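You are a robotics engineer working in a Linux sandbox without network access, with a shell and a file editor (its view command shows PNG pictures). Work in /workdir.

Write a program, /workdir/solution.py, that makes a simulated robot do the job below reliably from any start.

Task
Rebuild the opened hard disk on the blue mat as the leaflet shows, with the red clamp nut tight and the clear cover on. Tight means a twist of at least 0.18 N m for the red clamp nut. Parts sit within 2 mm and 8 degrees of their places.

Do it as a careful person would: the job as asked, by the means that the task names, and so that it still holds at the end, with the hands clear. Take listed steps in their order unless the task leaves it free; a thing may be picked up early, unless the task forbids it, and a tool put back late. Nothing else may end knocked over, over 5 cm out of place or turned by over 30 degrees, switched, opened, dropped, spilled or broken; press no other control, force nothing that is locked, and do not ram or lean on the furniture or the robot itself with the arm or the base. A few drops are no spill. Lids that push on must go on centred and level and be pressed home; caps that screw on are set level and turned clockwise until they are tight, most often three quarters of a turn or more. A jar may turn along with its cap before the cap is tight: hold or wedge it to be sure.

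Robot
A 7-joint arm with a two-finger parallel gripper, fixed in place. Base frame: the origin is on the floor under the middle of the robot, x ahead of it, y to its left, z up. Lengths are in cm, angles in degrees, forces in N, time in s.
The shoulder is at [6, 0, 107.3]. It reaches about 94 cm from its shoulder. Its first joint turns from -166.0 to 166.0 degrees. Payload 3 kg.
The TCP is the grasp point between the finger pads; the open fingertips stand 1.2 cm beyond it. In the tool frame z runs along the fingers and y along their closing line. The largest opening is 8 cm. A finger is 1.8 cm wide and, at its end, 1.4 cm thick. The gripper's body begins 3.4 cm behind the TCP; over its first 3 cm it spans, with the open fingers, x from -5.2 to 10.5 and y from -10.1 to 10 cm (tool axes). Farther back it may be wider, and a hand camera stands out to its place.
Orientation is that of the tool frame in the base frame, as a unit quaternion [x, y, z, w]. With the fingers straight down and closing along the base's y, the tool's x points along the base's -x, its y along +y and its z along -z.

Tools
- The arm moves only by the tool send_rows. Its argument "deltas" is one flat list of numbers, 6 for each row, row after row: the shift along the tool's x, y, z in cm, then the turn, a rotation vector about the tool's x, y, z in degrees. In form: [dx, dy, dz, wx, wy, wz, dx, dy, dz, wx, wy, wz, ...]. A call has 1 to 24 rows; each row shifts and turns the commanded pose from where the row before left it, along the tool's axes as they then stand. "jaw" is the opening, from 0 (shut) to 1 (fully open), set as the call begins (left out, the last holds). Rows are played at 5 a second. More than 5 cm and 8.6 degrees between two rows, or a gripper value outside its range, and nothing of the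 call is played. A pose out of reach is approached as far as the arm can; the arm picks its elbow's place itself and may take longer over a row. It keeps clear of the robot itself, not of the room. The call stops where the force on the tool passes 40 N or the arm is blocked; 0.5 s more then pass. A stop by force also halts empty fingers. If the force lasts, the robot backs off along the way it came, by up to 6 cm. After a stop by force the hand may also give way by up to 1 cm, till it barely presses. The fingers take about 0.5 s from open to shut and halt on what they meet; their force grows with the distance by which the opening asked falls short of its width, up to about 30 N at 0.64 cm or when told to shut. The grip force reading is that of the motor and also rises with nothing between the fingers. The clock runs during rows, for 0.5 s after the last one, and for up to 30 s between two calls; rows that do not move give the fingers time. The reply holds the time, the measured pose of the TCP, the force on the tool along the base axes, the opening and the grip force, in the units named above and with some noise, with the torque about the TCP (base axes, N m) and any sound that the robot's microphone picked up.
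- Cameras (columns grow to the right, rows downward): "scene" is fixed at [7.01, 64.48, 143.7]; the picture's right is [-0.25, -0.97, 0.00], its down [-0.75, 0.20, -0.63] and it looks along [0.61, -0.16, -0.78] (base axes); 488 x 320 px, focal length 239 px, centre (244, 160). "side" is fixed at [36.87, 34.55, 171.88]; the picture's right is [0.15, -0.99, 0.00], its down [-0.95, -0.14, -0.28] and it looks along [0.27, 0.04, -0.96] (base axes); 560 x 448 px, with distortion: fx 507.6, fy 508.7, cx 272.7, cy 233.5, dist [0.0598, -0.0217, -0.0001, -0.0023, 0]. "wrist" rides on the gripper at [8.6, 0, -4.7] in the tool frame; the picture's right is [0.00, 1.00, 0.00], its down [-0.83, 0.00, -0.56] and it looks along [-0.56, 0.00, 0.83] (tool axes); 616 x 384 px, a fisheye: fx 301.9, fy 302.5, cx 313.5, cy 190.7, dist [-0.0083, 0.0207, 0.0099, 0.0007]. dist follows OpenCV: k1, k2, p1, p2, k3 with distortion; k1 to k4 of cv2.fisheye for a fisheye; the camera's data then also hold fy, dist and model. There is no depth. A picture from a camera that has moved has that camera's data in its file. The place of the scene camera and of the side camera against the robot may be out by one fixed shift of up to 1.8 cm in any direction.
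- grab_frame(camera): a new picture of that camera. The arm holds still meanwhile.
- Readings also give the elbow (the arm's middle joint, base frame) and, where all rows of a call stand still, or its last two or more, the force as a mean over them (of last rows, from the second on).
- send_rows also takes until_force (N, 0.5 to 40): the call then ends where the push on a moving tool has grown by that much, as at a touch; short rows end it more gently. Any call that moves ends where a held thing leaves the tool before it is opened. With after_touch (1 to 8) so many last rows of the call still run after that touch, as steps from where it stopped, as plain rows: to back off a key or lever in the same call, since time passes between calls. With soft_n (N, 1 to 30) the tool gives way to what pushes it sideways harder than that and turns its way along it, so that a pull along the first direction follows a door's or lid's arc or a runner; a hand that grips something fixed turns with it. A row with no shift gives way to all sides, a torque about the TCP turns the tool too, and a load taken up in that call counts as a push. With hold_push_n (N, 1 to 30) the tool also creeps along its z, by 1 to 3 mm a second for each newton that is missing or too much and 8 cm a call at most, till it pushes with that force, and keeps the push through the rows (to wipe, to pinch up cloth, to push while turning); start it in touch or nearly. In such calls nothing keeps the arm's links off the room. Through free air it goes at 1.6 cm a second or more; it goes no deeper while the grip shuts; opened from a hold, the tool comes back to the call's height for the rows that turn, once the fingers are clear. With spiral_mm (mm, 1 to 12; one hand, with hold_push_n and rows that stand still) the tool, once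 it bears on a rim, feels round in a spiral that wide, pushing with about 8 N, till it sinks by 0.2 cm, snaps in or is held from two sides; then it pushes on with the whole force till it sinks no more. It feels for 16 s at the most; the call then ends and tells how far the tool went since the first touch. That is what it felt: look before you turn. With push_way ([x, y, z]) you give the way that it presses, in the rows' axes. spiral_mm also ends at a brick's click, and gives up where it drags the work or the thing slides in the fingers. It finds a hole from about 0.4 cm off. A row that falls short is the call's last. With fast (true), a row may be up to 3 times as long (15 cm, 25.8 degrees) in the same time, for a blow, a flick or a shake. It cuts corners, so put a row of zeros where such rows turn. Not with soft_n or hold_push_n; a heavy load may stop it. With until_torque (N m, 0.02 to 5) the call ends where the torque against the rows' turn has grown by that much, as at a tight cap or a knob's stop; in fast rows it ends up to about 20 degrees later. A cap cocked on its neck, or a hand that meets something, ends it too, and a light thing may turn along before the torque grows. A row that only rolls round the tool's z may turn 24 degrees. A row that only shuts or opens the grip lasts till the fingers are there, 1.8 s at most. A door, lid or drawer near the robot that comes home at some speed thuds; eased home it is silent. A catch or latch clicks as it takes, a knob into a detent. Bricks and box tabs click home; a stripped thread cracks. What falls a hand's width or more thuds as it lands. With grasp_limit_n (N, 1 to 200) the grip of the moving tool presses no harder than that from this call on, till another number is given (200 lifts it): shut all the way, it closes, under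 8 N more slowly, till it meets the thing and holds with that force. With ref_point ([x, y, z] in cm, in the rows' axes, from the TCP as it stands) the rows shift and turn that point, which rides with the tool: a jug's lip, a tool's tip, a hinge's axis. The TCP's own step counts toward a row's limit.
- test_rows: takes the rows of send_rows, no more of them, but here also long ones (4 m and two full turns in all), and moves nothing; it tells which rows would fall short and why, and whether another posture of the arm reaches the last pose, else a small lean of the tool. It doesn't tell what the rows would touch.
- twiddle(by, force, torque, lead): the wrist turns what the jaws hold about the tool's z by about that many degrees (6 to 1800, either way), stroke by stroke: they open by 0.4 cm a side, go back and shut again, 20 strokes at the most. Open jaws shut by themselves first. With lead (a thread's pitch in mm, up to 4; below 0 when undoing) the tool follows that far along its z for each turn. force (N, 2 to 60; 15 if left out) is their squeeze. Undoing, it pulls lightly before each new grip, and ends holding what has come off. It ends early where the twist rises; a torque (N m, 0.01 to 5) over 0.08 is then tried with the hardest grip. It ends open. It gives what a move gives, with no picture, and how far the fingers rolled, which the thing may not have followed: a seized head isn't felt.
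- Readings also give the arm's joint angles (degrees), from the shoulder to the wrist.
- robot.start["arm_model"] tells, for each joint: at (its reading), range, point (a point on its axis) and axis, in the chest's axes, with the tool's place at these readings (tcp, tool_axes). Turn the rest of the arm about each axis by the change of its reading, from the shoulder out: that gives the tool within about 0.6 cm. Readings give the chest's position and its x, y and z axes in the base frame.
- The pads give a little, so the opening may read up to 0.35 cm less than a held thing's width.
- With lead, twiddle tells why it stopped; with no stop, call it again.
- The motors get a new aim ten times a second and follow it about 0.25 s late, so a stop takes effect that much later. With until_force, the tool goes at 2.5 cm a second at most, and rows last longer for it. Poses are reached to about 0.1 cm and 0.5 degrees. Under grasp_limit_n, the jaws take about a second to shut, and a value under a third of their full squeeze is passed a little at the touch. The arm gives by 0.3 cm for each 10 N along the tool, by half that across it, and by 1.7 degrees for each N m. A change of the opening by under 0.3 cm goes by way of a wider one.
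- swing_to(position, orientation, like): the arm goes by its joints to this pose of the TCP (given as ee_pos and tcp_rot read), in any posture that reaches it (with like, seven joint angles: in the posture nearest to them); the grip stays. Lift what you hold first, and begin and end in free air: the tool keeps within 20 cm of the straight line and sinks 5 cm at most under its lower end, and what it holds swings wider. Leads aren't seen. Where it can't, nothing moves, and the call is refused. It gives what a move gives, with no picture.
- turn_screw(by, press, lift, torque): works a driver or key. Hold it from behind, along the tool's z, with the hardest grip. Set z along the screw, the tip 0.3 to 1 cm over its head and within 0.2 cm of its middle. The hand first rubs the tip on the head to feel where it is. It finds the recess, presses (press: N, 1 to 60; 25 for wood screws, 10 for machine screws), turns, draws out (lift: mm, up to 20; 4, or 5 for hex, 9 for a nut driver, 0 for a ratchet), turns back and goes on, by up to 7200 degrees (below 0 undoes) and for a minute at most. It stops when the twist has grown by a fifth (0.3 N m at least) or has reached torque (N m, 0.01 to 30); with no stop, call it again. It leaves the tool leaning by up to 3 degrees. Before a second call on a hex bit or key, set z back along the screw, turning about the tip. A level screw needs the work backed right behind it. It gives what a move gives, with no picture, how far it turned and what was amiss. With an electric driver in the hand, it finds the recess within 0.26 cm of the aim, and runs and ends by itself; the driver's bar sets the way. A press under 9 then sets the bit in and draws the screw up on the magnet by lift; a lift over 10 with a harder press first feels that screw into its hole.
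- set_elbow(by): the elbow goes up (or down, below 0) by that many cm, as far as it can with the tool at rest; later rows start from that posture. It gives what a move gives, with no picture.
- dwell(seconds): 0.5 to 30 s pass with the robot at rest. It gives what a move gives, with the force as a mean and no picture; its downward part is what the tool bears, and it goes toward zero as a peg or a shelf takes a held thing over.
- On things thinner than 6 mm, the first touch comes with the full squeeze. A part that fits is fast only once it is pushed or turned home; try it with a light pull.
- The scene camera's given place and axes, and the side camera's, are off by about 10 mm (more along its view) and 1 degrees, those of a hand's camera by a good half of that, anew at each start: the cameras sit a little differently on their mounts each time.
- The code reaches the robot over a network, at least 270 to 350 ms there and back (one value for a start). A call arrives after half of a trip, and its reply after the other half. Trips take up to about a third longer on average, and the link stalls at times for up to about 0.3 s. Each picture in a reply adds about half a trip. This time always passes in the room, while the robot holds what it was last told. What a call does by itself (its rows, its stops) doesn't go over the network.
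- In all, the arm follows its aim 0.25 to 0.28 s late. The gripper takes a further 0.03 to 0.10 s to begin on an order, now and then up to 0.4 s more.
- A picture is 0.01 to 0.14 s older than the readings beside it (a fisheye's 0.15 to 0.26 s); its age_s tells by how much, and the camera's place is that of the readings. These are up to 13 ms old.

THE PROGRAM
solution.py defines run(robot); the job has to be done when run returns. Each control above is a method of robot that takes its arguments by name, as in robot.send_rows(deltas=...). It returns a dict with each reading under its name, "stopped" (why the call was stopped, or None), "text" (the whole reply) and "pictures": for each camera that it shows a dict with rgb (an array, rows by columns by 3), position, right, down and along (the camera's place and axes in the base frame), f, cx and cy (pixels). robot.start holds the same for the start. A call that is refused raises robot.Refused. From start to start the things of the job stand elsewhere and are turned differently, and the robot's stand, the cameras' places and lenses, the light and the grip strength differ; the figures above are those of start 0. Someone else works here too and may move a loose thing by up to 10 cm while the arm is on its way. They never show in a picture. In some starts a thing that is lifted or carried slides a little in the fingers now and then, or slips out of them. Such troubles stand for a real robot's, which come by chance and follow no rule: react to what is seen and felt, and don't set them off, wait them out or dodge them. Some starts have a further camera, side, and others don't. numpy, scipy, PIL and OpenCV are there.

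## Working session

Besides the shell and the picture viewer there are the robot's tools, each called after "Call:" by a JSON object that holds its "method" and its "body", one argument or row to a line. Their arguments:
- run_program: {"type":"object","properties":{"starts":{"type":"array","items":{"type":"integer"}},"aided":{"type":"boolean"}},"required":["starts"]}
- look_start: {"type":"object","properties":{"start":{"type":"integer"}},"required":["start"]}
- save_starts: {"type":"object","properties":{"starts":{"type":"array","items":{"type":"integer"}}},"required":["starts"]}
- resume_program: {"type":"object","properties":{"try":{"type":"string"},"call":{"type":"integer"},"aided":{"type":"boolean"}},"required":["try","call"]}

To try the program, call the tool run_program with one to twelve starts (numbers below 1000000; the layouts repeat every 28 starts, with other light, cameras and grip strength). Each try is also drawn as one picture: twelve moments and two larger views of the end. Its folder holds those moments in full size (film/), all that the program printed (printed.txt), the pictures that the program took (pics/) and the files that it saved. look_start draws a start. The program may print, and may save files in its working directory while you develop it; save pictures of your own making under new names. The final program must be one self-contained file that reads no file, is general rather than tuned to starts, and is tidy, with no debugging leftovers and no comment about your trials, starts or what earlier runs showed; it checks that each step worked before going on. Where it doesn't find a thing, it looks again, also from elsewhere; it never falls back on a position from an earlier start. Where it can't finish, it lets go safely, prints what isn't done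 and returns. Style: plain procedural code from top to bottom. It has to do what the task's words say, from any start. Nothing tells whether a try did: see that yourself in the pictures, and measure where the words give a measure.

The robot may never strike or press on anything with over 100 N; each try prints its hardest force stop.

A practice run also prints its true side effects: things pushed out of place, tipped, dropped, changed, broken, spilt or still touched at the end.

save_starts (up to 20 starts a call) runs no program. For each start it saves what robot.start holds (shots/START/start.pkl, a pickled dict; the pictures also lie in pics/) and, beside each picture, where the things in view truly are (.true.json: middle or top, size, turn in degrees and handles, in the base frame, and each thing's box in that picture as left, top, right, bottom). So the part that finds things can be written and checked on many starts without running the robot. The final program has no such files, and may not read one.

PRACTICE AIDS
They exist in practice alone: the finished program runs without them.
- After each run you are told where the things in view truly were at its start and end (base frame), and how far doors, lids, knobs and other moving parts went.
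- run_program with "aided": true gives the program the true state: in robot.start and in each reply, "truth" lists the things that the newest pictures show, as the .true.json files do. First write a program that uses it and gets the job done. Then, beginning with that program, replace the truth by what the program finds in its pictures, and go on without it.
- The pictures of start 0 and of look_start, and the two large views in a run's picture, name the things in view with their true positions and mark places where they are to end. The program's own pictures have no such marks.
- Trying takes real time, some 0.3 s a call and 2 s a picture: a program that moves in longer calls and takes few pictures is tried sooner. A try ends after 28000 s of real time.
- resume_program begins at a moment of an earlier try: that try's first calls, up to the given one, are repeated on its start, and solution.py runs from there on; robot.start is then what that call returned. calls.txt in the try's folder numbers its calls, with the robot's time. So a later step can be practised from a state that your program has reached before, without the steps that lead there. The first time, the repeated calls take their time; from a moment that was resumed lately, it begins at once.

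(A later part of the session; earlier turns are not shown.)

```bash
cd /workdir; cat src/c_models.py src/d_move.py
```

```text
def lump(length, width, foot, top, x=0.0, y=0.0, yaw=0.0):
    return np.array([x, y, (foot + top) / 2, length / 2, width / 2, (top - foot) / 2, 0, yaw])


def post(radius, foot, top, x=0.0, y=0.0):
    return np.array([x, y, (foot + top) / 2, radius, radius, (top - foot) / 2, radius, 0])


def across(axis, width, height, depths=(0.6, 0.4, 0.2, 0.0), aside=0.0, along=0.0):
    return height * UP + aside * heading(axis - 90) + along * heading(axis), heading(axis), width, depths


def endwise(height, depths=(0.4, 0.1), aside=0.0):
    return np.array([0, aside, height / 2]), UP, height, depths


def long_sides(foot, top):
    rims = face(rectangle(4.6, top - foot), 1.0, ANY, 0.4)
    return [edge for R in (ON_SIDE, ON_SIDE.T) for edge in swung(rims, R, (0, 0, (foot + top) / 2))]


def flanks(corners, foot, top):
    return [(p + z * UP, along, (0, 0.6 * np.sign(out[1]), 0), 0 * UP, cap, ANY)
            for z, cap in ((top, UP), (foot, -UP)) for p, along, out in border(corners, 0.25) if abs(out[1]) > 0.4]


HUB, PIVOT, YOKES, RAMP_POCKET, FILTER_POCKET = (-2.81, 0.2), (2.605, -1.4), (4.47, -0.41), (-1.595, -3.64), (4.21, 3.31)
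UPRIGHT, OVERTURNED = np.eye(3), turned([180, 0, 0])
ON_SIDE, ON_END = turned([90, 0, 0]), turned([0, 90, 0])
ROLLS = [turned([0, pitch, 0]) @ turned([roll, 0, 0]) for pitch in (0, 18, -18) for roll in np.arange(0, 360, 22.5)]
HALF_TURNS = [UPRIGHT, OVERTURNED, turned([0, 180, 0]), turned([0, 0, 180])]
SIGNS = [(1, 1), (1, -1), (-1, 1), (-1, -1)]

DRIVE = shape(
    "drive",
    [edge for edge in solid(rectangle(18.57, 13.35), 0.0, 0.77, COLDER, 0.6) if edge[2][2] > 0]
    + solid(rectangle(14.7, 10.2), 0.8, 1.68, BRIGHTER, 0.6)
    + face(rectangle(1.58, 0.89, 0.8, 3.81), 1.23, COLDER)
    + face(circle(1.55, *HUB), 1.53, DARKER),
    patch(rectangle(17.4, 11.9), 0.77, GREY, 2.5) + patch(rectangle(11, 6), 1.1, DARK, 2)
    + patch(rectangle(1, 0.4, 0.8, 3.81), 1.23, AMBER, 0.3) + patch(rectangle(0.8, 0.8, *HUB), 3.43, PALE, 0.3),
    [lump(18.6, 13.4, 0, 0.8), lump(14.7, 10.2, 0, 1.1), post(0.97, 0, 3.45, *HUB), post(1.55, 0, 1.5, *HUB),
     post(0.25, 0, 3.0, *PIVOT), post(0.19, 0, 2.85, 3.575, 1.27), post(0.19, 0, 2.85, 5.365, -2.09),
     lump(1.8, 1.4, 0, 1.4, *RAMP_POCKET, 28), lump(3.1, 1.9, 0, 1.4, *FILTER_POCKET), lump(1.6, 0.9, 0, 1.2, 0.8, 3.81)]
    + [lump(14.7, 0.2, 0, 1.7, 0, 5 * side) for side in (1, -1)] + [lump(0.2, 10.2, 0, 1.7, 7.25 * side) for side in (1, -1)]
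    + [post(0.33, 0, 2.4, 6.73 * u, 4.46 * v) for u, v in SIGNS] + [lump(1, 2, 0, 1.6, 7.9 * u, 3 * v) for u, v in SIGNS])

SLOT = np.array([(-1.45, 0.38), (-1.15, 0.18), (-0.35, 0.18), (-0.35, -0.18), (-1.15, -0.18), (-1.45, -0.38)])
RAMP = shape(
    "orange ramp",
    [edge for edge in solid(rectangle(1.4, 1.0), 0, 1.5, COLDER, 0.15) if edge[0][0] < 0.69 or edge[0][2] < 1.5]
    + face(np.array([(0.19, -0.35), (0.19, 0.35)]), 1.5, DARKER, 0.06, closed=False)
    + swung(face(SLOT, 0.7, DARKER, 0.15, closed=False), ON_END),
    patch(rectangle(0.5, 0.6, -0.3), 1.5, AMBER, 0.2) + patch(rectangle(1.0, 0.6), 0, AMBER, 0.3, -1)
    + walls(rectangle(1.4, 1.0), (0.3, 0.7, 1.1), AMBER, 0.3),
    [lump(1.4, 1.0, 0, 1.5)], count=1, period=360, rests=[UPRIGHT, ON_SIDE], doubt=0.5,
    twins=HALF_TURNS[1:] + [ON_END @ turn for turn in HALF_TURNS], tumbles=(70, 64),
    grips=[across(90, 1.0, 1.15)], spare=[across(90, 1.0, 0.75, (0.3,)), across(0, 1.4, 0.75, (0.3,)), endwise(1.5)]
    + [across(90, 1.0, height, (0.05,), x) for height in (0.4, 1.1) for x in (0.35, -0.35)]
    + [across(0, 1.4, height, (0.05,), x) for height in (0.4, 0.9) for x in (0.15, -0.15)])

PLATTER = shape(
    "platter",
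    face(circle(3.25), 0.13, ANY) + face(circle(1.0), 0.13, ANY),
    patch(circle(2.3), 0.13, GREY),
    [post(3.25, 0, 0.13)], count=3, doubt=0.44, period=0, rests=leans([12, 25, 40, 60, 90], 16), tumbles=(60, 45),
    grips=[across(0, 6.5, 0.065, (0.55, 0.35, 0.2, 0.0))], spare=[across(90, 6.5, 0.065, (0.2, 0.0))])

SPACER = shape(
    "spacer ring",
    solid(circle(1.45), 0, 0.4, COLDER) + face(circle(1.0)[::-1], 0.4, COLDER),
    patch(circle(1.22), 0.4, AMBER) + walls(circle(1.45), [0.2], AMBER),
    [post(1.45, 0, 0.4)], count=2, doubt=0.28, period=0, rests=leans([12, 25, 40, 60, 90], 16), tumbles=(60, 45),
    grips=[across(0, 2.9, 0.2, (0.3, 0.15))], spare=[across(angle, 2.9, 0.2, (0.2, 0.03)) for angle in (0, 90)])

NUT = shape(
    "red clamp nut",
    solid(circle(1.5), 0, 0.75, COLDER) + face(circle(0.99)[::-1], 0.75, COLDER),
    patch(circle(1.22), 0.75, RED) + walls(circle(1.5), [0.4], RED),
    [post(1.5, 0, 0.75)], count=1, period=0, rests=leans([12, 25, 40, 60, 90], 16), tumbles=(60, 45),
    grips=[across(0, 3.0, 0.4, (0.4, 0.28))], spare=[across(angle, 3.0, 0.4, (0.2, 0.03)) for angle in (0, 90)])

SILVER_YOKE = shape(
    "silver yoke",
    face(rectangle(4.6, 2.0), 0.25, ANY) + face(rectangle(4.6, 2.0), 0, ANY, facing=-1) + long_sides(0, 0.25)
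    + [edge for x in (1.9, -1.9) for edge in face(circle(0.39, x), 1.0, ANY)[::2] + face(circle(0.22, x)[::-1], 1.0, DARKER)[::3]
       + face(circle(0.22, x)[::-1], 0, DARKER, facing=-1)[::3]],
    patch(rectangle(4.2, 1.7), 0.25, PALE) + patch(rectangle(2, 0.6), 0.4, GREY, 0.22) + patch(rectangle(3.0, 1.4), 0, GREY, facing=-1)
    + walls(rectangle(4.6, 2.0), [0.12], PALE),
    [lump(4.6, 2.0, 0, 0.45), post(0.39, 0, 1.0, 1.9), post(0.39, 0, 1.0, -1.9)],
    count=1, period=180, rests=ROLLS, twins=[OVERTURNED], doubt=0.44, tumbles=(110, 104),
    grips=[across(0, 4.6, 0.15, (0.25, 0.1, 0.0))], spare=[across(90, 2.0, 0.12, (0.3, 0.1, 0.0), x) for x in (0, 1.0, 1.9)]
    + [across(0, 4.6, 0.12, (0.1, 0.0), 0.6), endwise(0.45, aside=0.3)])

BLUE_YOKE = shape(
    "blue yoke",
    face(rectangle(4.6, 2.0), 0.55, ANY) + face(rectangle(4.6, 2.0), 0.3, ANY, facing=-1) + long_sides(0.3, 0.55)
    + [edge for x in (1.9, -1.9) for z, facing in ((0.55, 1), (0.3, -1)) for edge in face(circle(0.25, x)[::-1], z, DARKER, facing=facing)[::3]],
    patch(rectangle(4.2, 1.6), 0.55, BLUE) + patch(rectangle(2, 0.6), 0.55, BLUE)
    + patch(rectangle(4.2, 1.8), 0.3, BLUE, facing=-1) + patch(rectangle(1.6, 0.5), 0, GREY, facing=-1)
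    + walls(rectangle(4.6, 2.0), [0.42], BLUE),
    [lump(4.6, 2.0, 0.3, 0.55), lump(2.4, 1.0, 0, 0.3)], count=1, period=180, rests=ROLLS, twins=[OVERTURNED], tumbles=(110, 104),
    grips=[across(0, 4.6, 0.4, (0.35, 0.2))], spare=[across(90, 2.0, 0.42, (0.3, 0.1, -0.07), x) for x in (0, 1.0, 1.9)]
    + [across(0, 4.6, 0.42, (0.1, -0.07), 0.6), endwise(0.55, aside=0.3)])

ARM = np.array([(-0.7, 0.55), (-3.1, 0.22), (-4.4, 0.06), (-4.4, -0.06), (-3.1, -0.22), (-0.7, -0.55)])
COIL = np.array([(0.9, -0.5), (2.84, -1.14), (2.84, 1.14), (0.9, 0.5)])
HEAD = shape(
    "head stack",
    [edge for hub, arm, coil, facing in ((1.4, 1.25, 0.45, 1), (0, 0.1, 0.3, -1)) for edge in
     face(np.roll(circle(0.77), 9, 0)[:19], hub, ANY, facing=facing, closed=False)
     + face(circle(0.28)[::-1], hub, DARKER, facing=facing)[::2]
     + face(ARM, arm, ANY, facing=facing, closed=False) + face(COIL, coil, ANY, facing=facing, closed=False)]
    + flanks(circle(0.77), 0, 1.4) + flanks(ARM, 0.1, 1.25) + flanks(COIL, 0.3, 0.45)
    + [((-4.45, 0, z), UP, (0, 0.6 * side, 0), 0 * UP, (-1, 0, 0), ANY) for z in np.arange(0.2, 1.2, 0.1) for side in (1, -1)],
    [zone for z, low, facing in ((1.35, 0.45, 1), (0.05, 0.3, -1)) for zone in
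     patch(circle(0.52)[::3], z, PALE, facing=facing) + patch(rectangle(2, 0.2, -1.8), z, PALE, facing=facing)
     + patch(rectangle(0.1, 0.1), z, DARK, facing=facing) + patch(rectangle(0.8, 0.4, 1.9), low, DARK, 0.3, facing)]
    + walls(circle(0.77), (0.4, 1.0), GREY) + walls(ARM[1:5], (0.7,), GREY, 1.0) + walls(COIL, (0.38,), DARK),
    [post(0.77, 0, 1.4), lump(2.0, 0.9, 0.1, 1.25, -1.5), lump(2.0, 0.4, 0.1, 1.25, -3.5), lump(1.0, 1.5, 0.3, 0.45, 1.35),
     lump(1.0, 2.28, 0.3, 0.45, 2.34)],
    count=1, period=360, rests=[slope @ side for slope in leans([20], 6) for side in (UPRIGHT, OVERTURNED)] + [turned([0, -7, 0]) @ ON_SIDE, turned([0, -7, 0]) @ ON_SIDE.T],
    twins=[OVERTURNED],
    tumbles=(112, 106), grips=[across(90, 1.55, 1.0, (0.45, 0.25))],
    spare=[across(angle, 1.55, height, (0.3, 0.05)) for angle in (90, 72, 108) for height in (0.9, 0.4)]
    + [across(0, 7.35, 0.38, (0.3, 0.05), along=-0.83), endwise(1.4)])

FILTER = shape(
    "white filter",
    solid(rounded(2.6, 1.4, 0.25), 0, 1.58, (-1, -0.5, 0), 0.2) + face(rounded(1.98, 0.89, 0.2), 1.58, BRIGHTER, 0.2),
    patch(rectangle(2.3, 1.12), 1.58, PALE, 0.3) + patch(rectangle(1.4, 0.3), 1.58, GREY)
    + patch(rectangle(2, 0.8), 0, PALE, 0.3, -1) + walls(rectangle(2.6, 1.4), (0.4, 0.8, 1.2), PALE),
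    [lump(2.6, 1.4, 0, 1.6)], count=1, period=180, rests=[UPRIGHT, ON_SIDE, ON_END], twins=[OVERTURNED, ON_SIDE, ON_SIDE.T],
    tumbles=(70, 64), grips=[across(0, 2.6, 1.2), across(90, 1.4, 1.2)], spare=[across(0, 2.6, 0.8, (0.3,)), endwise(1.6), endwise(1.6, (0.05,), 0.3)]
    + [across(90, 1.4, height, (0.3, 0.05), x) for x in (0, 0.8) for height in (0.4, 1.2)]
    + [across(0, 2.6, height, (0.05,), 0.3) for height in (0.4, 1.2)])

COVER = shape(
    "clear cover",
    solid(rectangle(14.7, 10.2), 0, 2.15, COLDER, 0.9) + solid(circle(1.09), 2.8, 4.12, BRIGHTER),
    patch(circle(0.8)[::2], 4.12, DARK) + patch(rectangle(0.3, 0.3), 4.12, DARK) + patch(circle(0.6)[::2], 4.12, GREY),
    [lump(14.7, 10.2, 0, 2.25), post(1.1, 2.2, 4.25)], count=1, period=180, rests=leans([7, 14], 4), doubt=0.22,
    tumbles=(), grips=[across(angle, 2.2, 3.6, (0.7, 0.45)) for angle in range(0, 180, 15)], spare=[])

PARTS = [RAMP, PLATTER, SPACER, NUT, SILVER_YOKE, HEAD, BLUE_YOKE, FILTER, COVER]


def block(xs, ys, zs):
    return np.stack(np.meshgrid(xs, ys, zs), -1).reshape(-1, 3)


BODY = np.vstack([block(np.linspace(-2.2, 2.2, 5), np.linspace(-10.2, 10.2, 21), [-3.4]),
                  block([-3.2, 3.2], [-10.2, 0, 10.2], [-7, -10]),
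                  block(np.linspace(7, 10.6, 4), np.linspace(-2, 2, 5), [-3.4]),
                  block([-5.3, -4], np.linspace(-3, 3, 5), [-4.2]),
                  block([-6, 6], [-6, 6], [-14, -24])])


def fingers(narrow, wide):
    points = [block(np.linspace(-0.9, 0.9, 7), np.linspace(narrow / 2, wide / 2 + thickness, 7), [z])
              for z, thickness in ((1.2, 1.4), (0.4, 1.6), (-0.4, 1.9), (-1.4, 2.2), (-2.4, 2.5))]
    return np.vstack(points + [half * (1, -1, 1) for half in points])


def on_mat(points):
    return (points - STATE["mat"]["p"]) @ STATE["mat"]["R"]


def leaflet_gap(points):
    local = on_mat(points)
    return (STATE["mat"]["size"][1] / 2 + 3.0 + 0.25 * local[..., 2] - local[..., 1]).min(-1)


def note(reply):
    STATE["reply"] = reply
    STATE["p"] = np.array(reply["ee_pos"], float) + STATE["bias"]
    STATE["R"] = Rotation.from_quat(reply["tcp_rot"]).as_matrix()
    return reply


def as_numbers(p, R):
    return np.r_[p, np.hstack(yaw_and_lean(p, R))]


def between(a, b, step):
    count = int(max(np.linalg.norm(b[:3] - a[:3]) / step, np.linalg.norm(b[3:] - a[3:]) / 7.8)) + 1
    return list(np.linspace(a, b, count + 1)[1:])


def follow(robot, path, step=4.5, still=0, **options):
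    p, R = STATE["aim"]
    last, rows = as_numbers(p, R), []
    for waypoint in path:
        for q in between(last, waypoint, step):
            R1 = attitude(q[3], q[4:])
            rows.append(np.r_[R.T @ (q[:3] - p), Rotation.from_matrix(R.T @ R1).as_rotvec(degrees=True)])
            p, R = q[:3], R1
        last = waypoint
    rows += [np.zeros(6)] * still
    for i in range(0, len(rows), 24):
        reply = note(robot.send_rows(deltas=np.concatenate(rows[i:i + 24]).tolist(), **options))
        if reply["stopped"]:
            break
    arrived = not reply["stopped"] and np.linalg.norm(STATE["p"] - p) < 0.6 and np.linalg.norm(STATE["R"] - R) < 0.08
    STATE["aim"] = (p, R) if arrived and "soft_n" not in options else (STATE["p"], STATE["R"])
    return arrived


def move(robot, p, R=None, **options):
    return follow(robot, [as_numbers(p, STATE["aim"][1] if R is None else R)], **options)


def glide(robot, p, R, load, **options):
    body = np.vstack([BODY, fingers(0, 8), load])
    start, goal = as_numbers(*STATE["aim"]), as_numbers(p, R)
    path = []
    for q in [start] + between(start, goal, 2.5 if len(load) else 3.5):
        q, R1 = q.copy(), attitude(q[3], q[4:])
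        q[2] = max(q[2], STATE["mat"]["p"][2] + 5.0 - (body @ R1[2]).min())
        if path:
            q[:3] += min(leaflet_gap(q[:3] + body @ R1.T) - 0.3, 0) * STATE["mat"]["R"][:, 1]
            while np.linalg.norm(q[:2]) > 60 and np.linalg.norm(wrist_offset(q[:3], R1)) > 71:
                q[:2] -= 0.3 * unit(q[:2] - SHOULDER[:2])
        path.append(q)
    path = [q for q in path + [goal] if np.abs(q - start).max() > 1e-3]
    return follow(robot, [q for q, before in zip(path, [start] + path) if np.abs(q - before).max() > 1e-3], still=2, **options)


def change_posture(robot, yaw, load):
    mat = STATE["mat"]
    spot = mat["p"] + mat["R"] @ (0, 4 - mat["size"][1] / 2, 24)
    if not move(robot, np.r_[STATE["p"][:2], max(STATE["p"][2], spot[2] - 8)]) and STATE["reply"]["stopped"]:
        return
    glide(robot, spot, attitude(as_numbers(*STATE["aim"])[3]), load)
    turn = bearing(spot - SHOULDER)
    roll = np.clip(turn - yaw, -180, 90)
    try:
        note(robot.swing_to(position=spot.tolist(), orientation=Rotation.from_matrix(attitude(turn - roll)).as_quat().tolist(),
                            like=[turn, 15, 0, 115, 0, 50, roll]))
    except robot.Refused:
        note(robot.dwell(seconds=0.5))
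    STATE["aim"] = STATE["p"], STATE["R"]
    log("swung", STATE["reply"]["joint angles"])


def travel(robot, p, R, load=np.zeros((0, 3)), **options):
    for attempt in range(3):
        if attempt == 2 or (attempt == 0 and abs(STATE["reply"]["joint angles"][4]) > 110 and tilt_of(-R) < 45):
            change_posture(robot, as_numbers(p, R)[3], load)
        if glide(robot, p, R, load, **options):
            return True
        log("short", STATE["p"] - p, STATE["reply"]["joint angles"])
        if STATE["reply"]["stopped"]:
            break
    return False


def snap(robot):
    raw = robot.grab_frame(camera="wrist")["pictures"]["wrist"]
    return develop(raw, STATE["p"], STATE["R"], STATE["reply"]["finger_gap"])


def snap_hand(robot):
    view = snap(robot)
    (at, axes), (offset, turn) = view["given"], STATE["mount"]
    STATE["R"] = axes @ turn.T
    STATE["p"] = at - STATE["R"] @ offset
    return view


def look(robot, target, count, distance=13.5, pitch=0.0, earlier=(), apart=32):
    local = MOUNT + distance * np.array([-0.438, 0, 0.899])
    outward = unit((target - SHOULDER)[:2])
    body = np.vstack([BODY, fingers(8, 8)])
    options = []
    for yaw in range(0, 360, 15):
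        for lean in range(0, 41, 5):
            R = attitude(yaw, lean * outward + pitch * heading(yaw)[:2])
            p = target - R @ local
            p[2] = max(p[2], STATE["mat"]["p"][2] + 5.0 - (body @ R[2]).min())
            if reachable(p, R) and leaflet_gap(p + body @ R.T) > 0.5:
                options.append((p, R, unit(p + R @ MOUNT - target), lean))
                break
    views = []
    while options and len(views) < count:
        rays = [unit(view["at"] - target) for view in views + list(earlier)]
        now = as_numbers(*STATE["aim"])
        costs = [lean / 3 + abs(np.degrees(np.arccos(ray[2])) - 2.3 * max(pitch, 0)) / 3 + abs(as_numbers(p, R)[3] - now[3]) / 12
                 - min([apart] + [np.degrees(np.linalg.norm(ray - other)) for other in rays]) for p, R, ray, lean in options]
        p, R, _, _ = options.pop(int(np.argmin(costs)))
        travel(robot, p, R, jaw=1)
        views.append(snap(robot))
    return views


def find_mat(views, z):
    grid = plane([45, 10, z], 0, 170, 210, 0.5)
    votes = np.any([is_blue(sample(view["rgb"], project(view, grid))) for view in views], 0).astype(np.uint8)
    votes = binary_fill_holes(cv2.morphologyEx(votes, cv2.MORPH_CLOSE, np.ones((5, 5))))
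    votes = cv2.morphologyEx(votes.astype(np.uint8), cv2.MORPH_OPEN, np.ones((9, 9)))
    count, labels, stats, _ = cv2.connectedComponentsWithStats(votes)
    if count < 2 or stats[1:, 4].max() < 1500:
        return None
    (x, y), size, yaw = cv2.minAreaRect(grid[labels == 1 + stats[1:, 4].argmax()][:, :2].astype(np.float32))
    centre = np.array([x, y, z])
    yaw += 90 * (size[0] < size[1])
    yaw += 180 * (heading(yaw + 90) @ (centre - SHOULDER) < 0)
    return dict(p=centre, R=turned(yaw * UP), yaw=yaw, size=(max(size), min(size)))


def find_boards(views):
    mat = STATE["mat"]
    grid = plane(mat["p"] + 0.3 * UP, mat["yaw"], 80, 56, 0.2)
    covered = ~np.any([is_blue(sample(view["rgb"], project(view, grid))) for view in views], 0)
    covered &= (np.abs(on_mat(grid)[..., :2]) < np.array(mat["size"]) / 2 + 1).all(-1)
    boards = covered.astype(np.uint8)
    for operation, size in ((cv2.MORPH_OPEN, 5), (cv2.MORPH_CLOSE, 13), (cv2.MORPH_OPEN, 19)):
        boards = cv2.morphologyEx(boards, operation, cv2.getStructuringElement(cv2.MORPH_ELLIPSE, (size, size)))
    return 0.2 * cv2.distanceTransform(1 - cv2.dilate(boards, np.ones((3, 3))), cv2.DIST_L2, 5)


def board_distance(points):
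    cells = np.clip(np.round((on_mat(points)[:, :2] + (40, 28)) / 0.2).astype(int), 0, (400, 280))
    return STATE["boards"][cells[:, 1], cells[:, 0]]


def survey(robot, shift=0.0):
    mat, views = STATE["mat"], []
    for u, v in ((-21, -17), (-21, 1), (0, 1), (21, 1), (21, -17), (0, -17)):
        camera = mat["p"] + mat["R"] @ (u + shift, v + shift, 24)
        outward = unit((camera - SHOULDER)[:2])
        poses = [(camera - back * np.r_[outward, 0.3] - R @ MOUNT, R) for back in range(0, 30, 2)
                 for R in (attitude(mat["yaw"] + 90, lean * outward - 12 * heading(mat["yaw"] + 90)[:2]) for lean in (0, 7, 14))]
        travel(robot, *next((pose for pose in poses if reachable(*pose)), poses[-1]), jaw=1)
        views.append(snap(robot))
    return views


def find_drive(views):
    mat = STATE["mat"]
    space = evidence(views, mat["p"], mat["yaw"], 56, 40, mat["p"][2] + np.arange(-3, 6.1, 0.6), 0.3)
    return search(DRIVE, space, [turned(a * UP) for a in range(0, 360, 3)], mat["p"][2] + np.array([-3.1, 3.1]), 1)[0]


def solve_camera(drive, views, distant):
    corners = np.c_[rectangle(12, 8), np.ones(4)]
    yaw, pairs = bearing(drive["R"][:, 0]), []
    for view in views:
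        space = evidence([view], drive["p"], yaw, 25, 20, drive["p"][2] + np.arange(-2.8, 6.1, 0.35), 0.16)
        seen = search(DRIVE, space, [drive["R"]], drive["p"][2] + np.array([-2.9, 2.9]), 1)[0]
        seen = fit(DRIVE, seen["p"], seen["R"], [view], [1, 1, 1, 1, 1, 2], (9, 6, 4, 2.5, 1.5))
        if seen["support"] > 0.4:
            pairs.append((view, project(view, seen["p"] + corners @ seen["R"].T)))
    if len(pairs) < 5:
        return None

    def misfit(x):
        points = x[:3] + corners @ turned(x[3] * UP).T
        return np.concatenate([(project(mounted(view, x[4:]), points) - uv).ravel() for view, uv in pairs] + [x[4:]])

    x = least_squares(misfit, np.r_[drive["p"], yaw, np.zeros(6)], loss="soft_l1").x
    drive = fit(DRIVE, x[:3], turned(x[3] * UP), [mounted(view, x[4:]) for view in views + distant],
                [1, 1, 1, 0.001, 0.001, 2, 1, 1, 1, 1, 1, 1], (6, 4, 2.5, 1.5, 1.5))
    return dict(drive, error=x[4:] + drive["change"][6:]) if drive["support"] > 0.55 else None


def calibrate(robot, views):
    drive = find_drive(views)
    close = look(robot, drive["p"] + UP, 4, 13)
    close += look(robot, drive["p"] + UP, 4, 17, -20, close)
    drive = solve_camera(drive, close, views)
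    if drive is None:
        return None, views
    rows = np.vstack([np.c_[np.eye(3), view["tool"][1]] for view in views + close])
    gaps = np.concatenate([view["given"][0] - view["tool"][0] - view["tool"][1] @ MOUNT for view in views + close])
    STATE["bias"], offset = np.split(np.linalg.lstsq(rows, gaps, rcond=None)[0], 2)
    STATE["mount"] = MOUNT + offset, Rotation.from_matrix([view["tool"][1].T @ view["given"][1] for view in close]).mean().as_matrix()
    STATE["camera error"] = drive["error"]
    STATE["aim"] = STATE["aim"][0] + STATE["bias"], STATE["aim"][1]
    note(STATE["reply"])
    return drive, [mounted(view, drive["error"]) for view in views + close]
```

```bash
cd /workdir; cat src/e_find.py src/f_plan.py
```

```text
def middle_of(thing):
    return thing["p"] + thing["R"][:, 2] * thing["model"]["height"] / 2


def quality(thing):
    return thing["support"] * thing["colour"]


def merit(thing):
    return thing["surplus"] * thing["colour"]


def levelled(R):
    axis = R[:, np.abs(R[2]).argmax()] * np.sign(R[2, np.abs(R[2]).argmax()])
    return turned(unit(np.cross(axis, UP)) * np.degrees(np.arccos(min(axis[2], 1)))) @ R


def posed(thing, R):
    return dict(thing, p=middle_of(thing) - R[:, 2] * thing["model"]["height"] / 2, R=R)


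def refine(guess, views):
    model = guess["model"]
    spin = 4 if model["period"] else 0.001
    free = fit(model, guess["p"], guess["R"], views, [0.3, 0.3, 0.3, 6, 6, spin], (6, 4, 2.5, 1.5, 1.5))
    flat = posed(free, levelled(free["R"]))
    flat = fit(model, flat["p"], flat["R"], views, [0.3, 0.3, 0.3, 0.001, 0.001, spin], (4, 2.5, 1.5))
    slight = tilt_of(flat["R"] @ free["R"].T) < min(4, 10 / model["radius"])
    if not slight and flat["support"] < free["support"] - 0.06:
        return free
    return dict(flat, p=flat["p"] + np.clip(-on_mat(outline_of(flat))[:, 2].min(), 0, 0.2) * UP)


def measure(guess, views, thorough=False, span=1.2):
    model, ground = guess["model"], STATE["mat"]["p"][2]
    foot = max(guess["p"][2] + lowest(model, guess["R"]) - ground, 0)
    size = 2 * (np.hypot(model["radius"], model["height"]) + span)
    top = foot + 1.2 + np.ptp(model["hull"] @ guess["R"][2]) + min(model["radius"] / 2, 1.6)
    space = evidence(views, middle_of(guess), 0, size, size, ground + np.arange(-0.4, top, 0.2), 0.12)
    levels = ground + np.array([max(foot - 1, -0.3), foot + 1])

    def best_of(turns):
        return refine(search(model, space, turns, levels, 1, size / 2 - span)[0], views)

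    spins = np.arange(-3, 4) * min(6, 18 / model["radius"]) if model["period"] else [0]
    slopes = leans(np.array([10, 20]) * min(1, 3.5 / model["radius"]), 8)
    turns = [slope @ turned(a * UP) @ guess["R"] for a in spins for slope in slopes]
    things = [best_of(turns)] + [best_of([R @ twin for R in turns]) for twin in model.get("twins", [])]
    if thorough and max(map(quality, things)) < 0.6:
        things.append(best_of([turned(a * UP) @ levelled(guess["R"]) for a in spins]))
        best = max(things, key=merit)
        things += [refine(posed(dict(best, p=best["p"] + lift * UP), slope @ levelled(best["R"])), views)
                   for slope in leans([13 * min(1, 3.5 / model["radius"])], 6) for lift in (0, 0.5, -0.5)]
    return max(things, key=merit)


def outline_of(thing):
    return thing["p"] + thing["model"]["hull"] @ thing["R"].T


def over_drive(points, extent):
    return (np.abs((points - STATE["drive"]["p"]) @ STATE["drive"]["R"][:, :2]) < extent).all(1)


def is_in_drive(thing):
    return over_drive(outline_of(thing), (7.5, 5.3)).any()


def is_sure(thing, margin=1.0):
    middle, foot = middle_of(thing), on_mat(outline_of(thing))[:, 2].min()
    afloat = foot > 0.4 and (np.abs(on_mat(middle)[:2]) > np.array(STATE["mat"]["size"]) / 2).any()
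    sunken = gaps(outline_of(thing) + 0.15 * UP, [STATE["drive"]]).min() < -0.4
    return quality(thing) > margin * thing["model"].get("doubt", 0.36) and not afloat and not sunken


def is_new(thing, known):
    return all(np.linalg.norm((middle_of(thing) - middle_of(other))[:2]) > 0.5 * thing["model"]["radius"]
               or middle_of(thing)[2] - middle_of(other)[2] > 0.3 for other in known if other["model"] is thing["model"])


def orientations(model):
    yaws = [turned(yaw * UP) for yaw in np.arange(0, model["period"] or 1, min(12, 35 / model["radius"]))]
    fallen = [yaw @ rest for yaw in yaws for rest in model["rests"]]
    return filter(None, [yaws, [R for R in fallen if abs(R[2, 2]) > 0.6], [R for R in fallen if abs(R[2, 2]) <= 0.6]])


def admit(model, things, known, margin):
    for thing in sorted(things, key=merit, reverse=True):
        if sum(other["model"] is model for other in known) < model["count"] and is_sure(thing, margin) and is_new(thing, known):
            known.append(thing)
    return sum(other["model"] is model for other in known) >= model["count"]


def spot_parts(views, near=None):
    mat = STATE["mat"]
    regions = [(mat["p"], mat["yaw"], 72, 46)] + [(near, mat["yaw"], 26, 26)] * (near is not None)
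    spaces = [evidence(views, *region, mat["p"][2] + np.arange(-0.3, 4.7, 0.3), 0.2) for region in regions]
    known = STATE["fitted"] + [thing for thing in (refine(old, views) for old in STATE["loose"]) if is_sure(thing)]
    for model in PARTS:
        things = []
        for turns in orientations(model):
            if admit(model, things, known, 1.4):
                break
            for space in spaces:
                guesses = search(model, space, turns, mat["p"][2] + np.array([-0.1, 3.7]), model["count"] + 4)
                least = max(0.1, 0.6 * guesses[model["count"] - 1]["score"])
                things += [measure(guess, views) for guess in guesses if guess["score"] > least]
        admit(model, things, known, 1.0)
    STATE["loose"] = known[len(STATE["fitted"]):]


def clearance(beside, over):
    outside = np.hypot(np.maximum(beside, 0), 2.5 * np.maximum(over, 0))
    return np.where(outside > 0, outside, np.maximum(beside, 2.5 * over))


def gaps(points, things):
    height = points[:, 2] - STATE["mat"]["p"][2]
    gap = np.minimum(2.5 * height, clearance(board_distance(points), height - 0.6))
    for thing in things:
        lumps, local = thing["model"]["lumps"], (points - thing["p"]) @ thing["R"]
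        near = (np.linalg.norm(local[:, :2], axis=1) < thing["model"]["radius"] + 0.5) & (local[:, 2] < thing["model"]["height"] + 0.5)
        if near.any():
            x, y, z = np.moveaxis(local[near, None] - lumps[:, :3], -1, 0)
            cos, sin = np.cos(np.radians(lumps[:, 7])), np.sin(np.radians(lumps[:, 7]))
            u, v = np.abs(x * cos + y * sin) - lumps[:, 3] + lumps[:, 6], np.abs(y * cos - x * sin) - lumps[:, 4] + lumps[:, 6]
            beside = np.hypot(np.maximum(u, 0), np.maximum(v, 0)) + np.minimum(np.maximum(u, v), 0) - lumps[:, 6]
            over = (z if thing["R"][2, 2] > 0.7 else np.abs(z)) - lumps[:, 5]
            gap[near] = np.minimum(gap[near], clearance(beside, over).min(1))
    return gap


def strain(p, R, finger_points, things):
    if not reachable(p, R, 71.4):
        return np.inf
    body = p + BODY @ R.T - 0.3 * UP
    local = on_mat(body)
    among_pegs = (local[:, 2] < 2.4) & (board_distance(body) < 1) & ~over_drive(body, (10.5, 8))
    if leaflet_gap(body) < 0 or among_pegs.any():
        return np.inf
    room = gaps(np.vstack([body, p + finger_points @ R.T]), things)
    if room[:len(body)].min() < 0.04 or room.min() < -0.4:
        return np.inf
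    overhang = np.abs(local[local[:, 2] < 8, 0]).max(initial=0) - STATE["mat"]["size"][0] / 2 - 3
    stretch = np.linalg.norm(wrist_offset(p, R)) - 70.3
    yaw, lean = yaw_and_lean(p, R)
    roll, twist = abs(yaw - bearing(p - SHOULDER) - 45), np.linalg.norm(lean) - lean @ unit((p - SHOULDER)[:2])
    repeats = sum(np.exp(-np.linalg.norm(p - p1) / 2 - (1 - abs(R[:, 1] @ R1[:, 1])) * 12) for p1, R1 in STATE["failed"])
    comfort = max(overhang, 0) / 2 + 8 * max(stretch, 0) + roll / 300 + max(roll - 135, 0) / 15 + twist / 40 + 3 * repeats
    return comfort + 3 * max(1 - room.min() / 0.3, 0) + GRAZE * (room.min() < 0.04)


def alike(thing):
    return [dict(thing, R=thing["R"] @ turned(a * UP)) for a in np.arange(0, 360, thing["model"]["period"] or 7.5)]


def tool_for(thing, grip):
    return thing["p"] + thing["R"] @ grip["p"], thing["R"] @ grip["R"]


def best_way(poses, grip, things, gaps_left=(0.0,)):
    best = dict(cost=np.inf)
    for play in (0.9, 0.55):
        opening = min(grip["width"] + play, 8)
        finger_points = fingers(grip["width"], opening)
        for left in gaps_left:
            least = 6 * left + 10 * max(left - 0.45, 0) + 0.9 - play
            for pose in poses if least + 0.3 < best["cost"] else []:
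                p, R = tool_for(pose, grip)
                cost = least + strain(p + left * UP, R, finger_points, things)
                if cost < best["cost"]:
                    best = dict(cost=cost, pose=pose, left=left, opening=opening)
    return best


def grips(thing, kinds, shifts=(0.0,)):
    down, options = -levelled(thing["R"])[2], []
    for rank, (point, axis, width, depths) in enumerate(kinds):
        sides = (1, -1)[:(1 + (thing["model"]["period"] == 360)) * (abs(axis @ down) < 0.1)]
        for side, pitch, shift, (choice, depth) in product(sides, PITCHES, shifts, enumerate(depths)):
            R = np.c_[np.cross(side * axis, down), side * axis, down] @ turned([0, pitch, 0])
            cost = abs(pitch) / 6 + choice + rank / 20 + 4 * abs(shift)
            options.append(dict(cost=cost, p=point + R @ (shift, 0, depth - 1.2), R=R, width=width, shallow=depth < 0.08))
    return sorted(options, key=lambda grip: grip["cost"])


def surroundings(thing):
    return [STATE["drive"]] + STATE["fitted"] + [other for other in STATE["loose"] if other is not thing]


GRAZE = 100
GAPS_LEFT = (0.0, 0.15, 0.3, 0.45)
PITCHES = (0, 5, -5, 10, -10, 15, -15, 20, -20, 25, -25, 32, 38, 44)


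def plan_fitting(thing, seat):
    things, best = surroundings(thing), dict(cost=GRAZE)
    for grip in grips(thing, thing["model"]["grips"]) if tilt_of(thing["R"]) < 45 else []:
        if grip["cost"] < best["cost"]:
            pick = best_way(alike(thing), grip, things)
            if grip["cost"] + pick["cost"] < best["cost"]:
                place = best_way(alike(seat), grip, things, GAPS_LEFT + (0.6, 0.75) * (seat["depth"] > 1.5))
                cost = grip["cost"] + pick["cost"] + place["cost"]
                if cost < best["cost"]:
                    best = dict(cost=cost, grip=grip, pick=pick, place=place)
    return best if "grip" in best else None


def free_spots(thing):
    mat = STATE["mat"]
    spots = plane(mat["p"], mat["yaw"], *mat["size"], 1.0).reshape(-1, 3)
    room = np.minimum(board_distance(spots), (np.array(mat["size"]) / 2 - np.abs(on_mat(spots)[:, :2])).min(1))
    for other in surroundings(thing)[1:]:
        room = np.minimum(room, np.linalg.norm((spots - other["p"])[:, :2], axis=1) - other["model"]["radius"])
    reach = np.linalg.norm((spots - SHOULDER)[:, :2], axis=1)
    appeal = np.minimum(room, 9) - np.maximum(np.abs(reach - 58) - 10, 0) / 2 - np.maximum(on_mat(spots)[:, 1] - 4, 0) / 2
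    appeal -= np.linalg.norm(spots - STATE["drive"]["p"], axis=1) / 30
    appeal[room < min(thing["model"]["radius"] + 0.5, 6)] = -np.inf
    chosen = []
    while len(chosen) < 3 and appeal.max() > -np.inf:
        chosen.append(spots[appeal.argmax()])
        appeal[np.linalg.norm(spots - chosen[-1], axis=1) < 5] = -np.inf
    return chosen


def resting_poses(model, R, spots):
    landing = model["hull"].mean(0) - 0.8 * model["radius"] * UP * (tilt_of(R @ levelled(R).T) > 5)
    return [dict(model=model, p=spot - np.r_[(R1 @ landing)[:2], lowest(model, R1)], R=R1, depth=0.0)
            for spot in spots for R1 in (turned(a * UP) @ R for a in range(0, 360, 15))]


def handlings(thing, tumble):
    model, rest, options = thing["model"], levelled(thing["R"]), []
    for grip in grips(thing, model["grips"] + model["spare"], (0, 0.5, -0.5)):
        for angle in np.outer((1, -1), model["tumbles"] if rest[2, 2] < -0.5 else (70, 64)).ravel() if tumble else [0]:
            R = turned(angle * rest @ grip["R"][:, 1]) @ rest
            drop = lowest(model, R) + 0.4 - ((grip["p"] + BODY @ grip["R"].T) @ R[2]).min()
            if drop < 1 and R[2, 2] > rest[2, 2] + 0.3 * tumble - 0.01:
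                options.append((grip["cost"] / (1 + 2 * tumble) + 6 * max(drop, 0) - abs(angle) / 4, grip, R))
    return sorted(options, key=lambda option: option[0])


def plan_moving(thing, tumble):
    model, things, spots, best = thing["model"], surroundings(thing), free_spots(thing), dict(cost=GRAZE / 2 if tumble else np.inf)
    poses = resting_poses(model, levelled(thing["R"]), spots)
    poses = [pose for pose in poses if gaps(pose["p"] + model["edges"][:, 0] @ pose["R"].T + 0.3 * UP, things).min() > 0.3] or poses
    if not tumble and tilt_of(thing["R"]) > 45:
        later = handlings(thing, True)[:40]
        poses = [pose for pose in poses if any(best_way(alike(pose), grip, things)["cost"] < 1.5 for _, grip, _ in later)] or poses
    for cost, grip, R in handlings(thing, tumble):
        pick = best_way(alike(thing), grip, things) if cost + 1 < best["cost"] else None
        if pick and cost + pick["cost"] + 1 < best["cost"]:
            place = best_way(resting_poses(model, R, spots) if tumble else poses, grip, things, GAPS_LEFT + (0.7, 1.0))
            cost += pick["cost"] + place["cost"] - 6 * place.get("left", 0) * tumble
            if cost < best["cost"]:
                best = dict(cost=cost, grip=grip, pick=pick, place=dict(place, opening=min(grip["width"] + 2.5, 8)) if tumble else place)
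    return best if "grip" in best else None


def find_obstacle(thing):
    loose = STATE["loose"]
    for other in sorted(loose, key=lambda other: np.linalg.norm(other["p"] - thing["p"]))[1:4]:
        STATE["loose"] = [kept for kept in loose if kept is not other]
        freed = plan_moving(thing, False)
        STATE["loose"] = loose
        if freed:
            return other
    return None


def seat_for(model, spot, foot, yaw, entry):
    drive = STATE["drive"]
    return dict(model=model, p=drive["p"] + drive["R"] @ np.r_[spot, foot], R=drive["R"] @ turned(yaw * UP), depth=entry - foot)


STEPS = [(RAMP, RAMP_POCKET, 1.1, 28, 1.4), (PLATTER, HUB, 1.5, 0, 3.45), (SPACER, HUB, 1.63, 0, 3.45),
         (PLATTER, HUB, 2.03, 0, 3.45), (SPACER, HUB, 2.16, 0, 3.45), (PLATTER, HUB, 2.56, 0, 3.45), (NUT, HUB, 2.98, 0, 3.45),
         (SILVER_YOKE, YOKES, 1.1, 118, 2.85), (HEAD, PIVOT, 1.35, 28, 3.0), (BLUE_YOKE, YOKES, 1.88, 118, 2.85),
         (FILTER, FILTER_POCKET, 1.1, 0, 1.4), (COVER, (0, 0), 1.66, 0, 2.6)]
```

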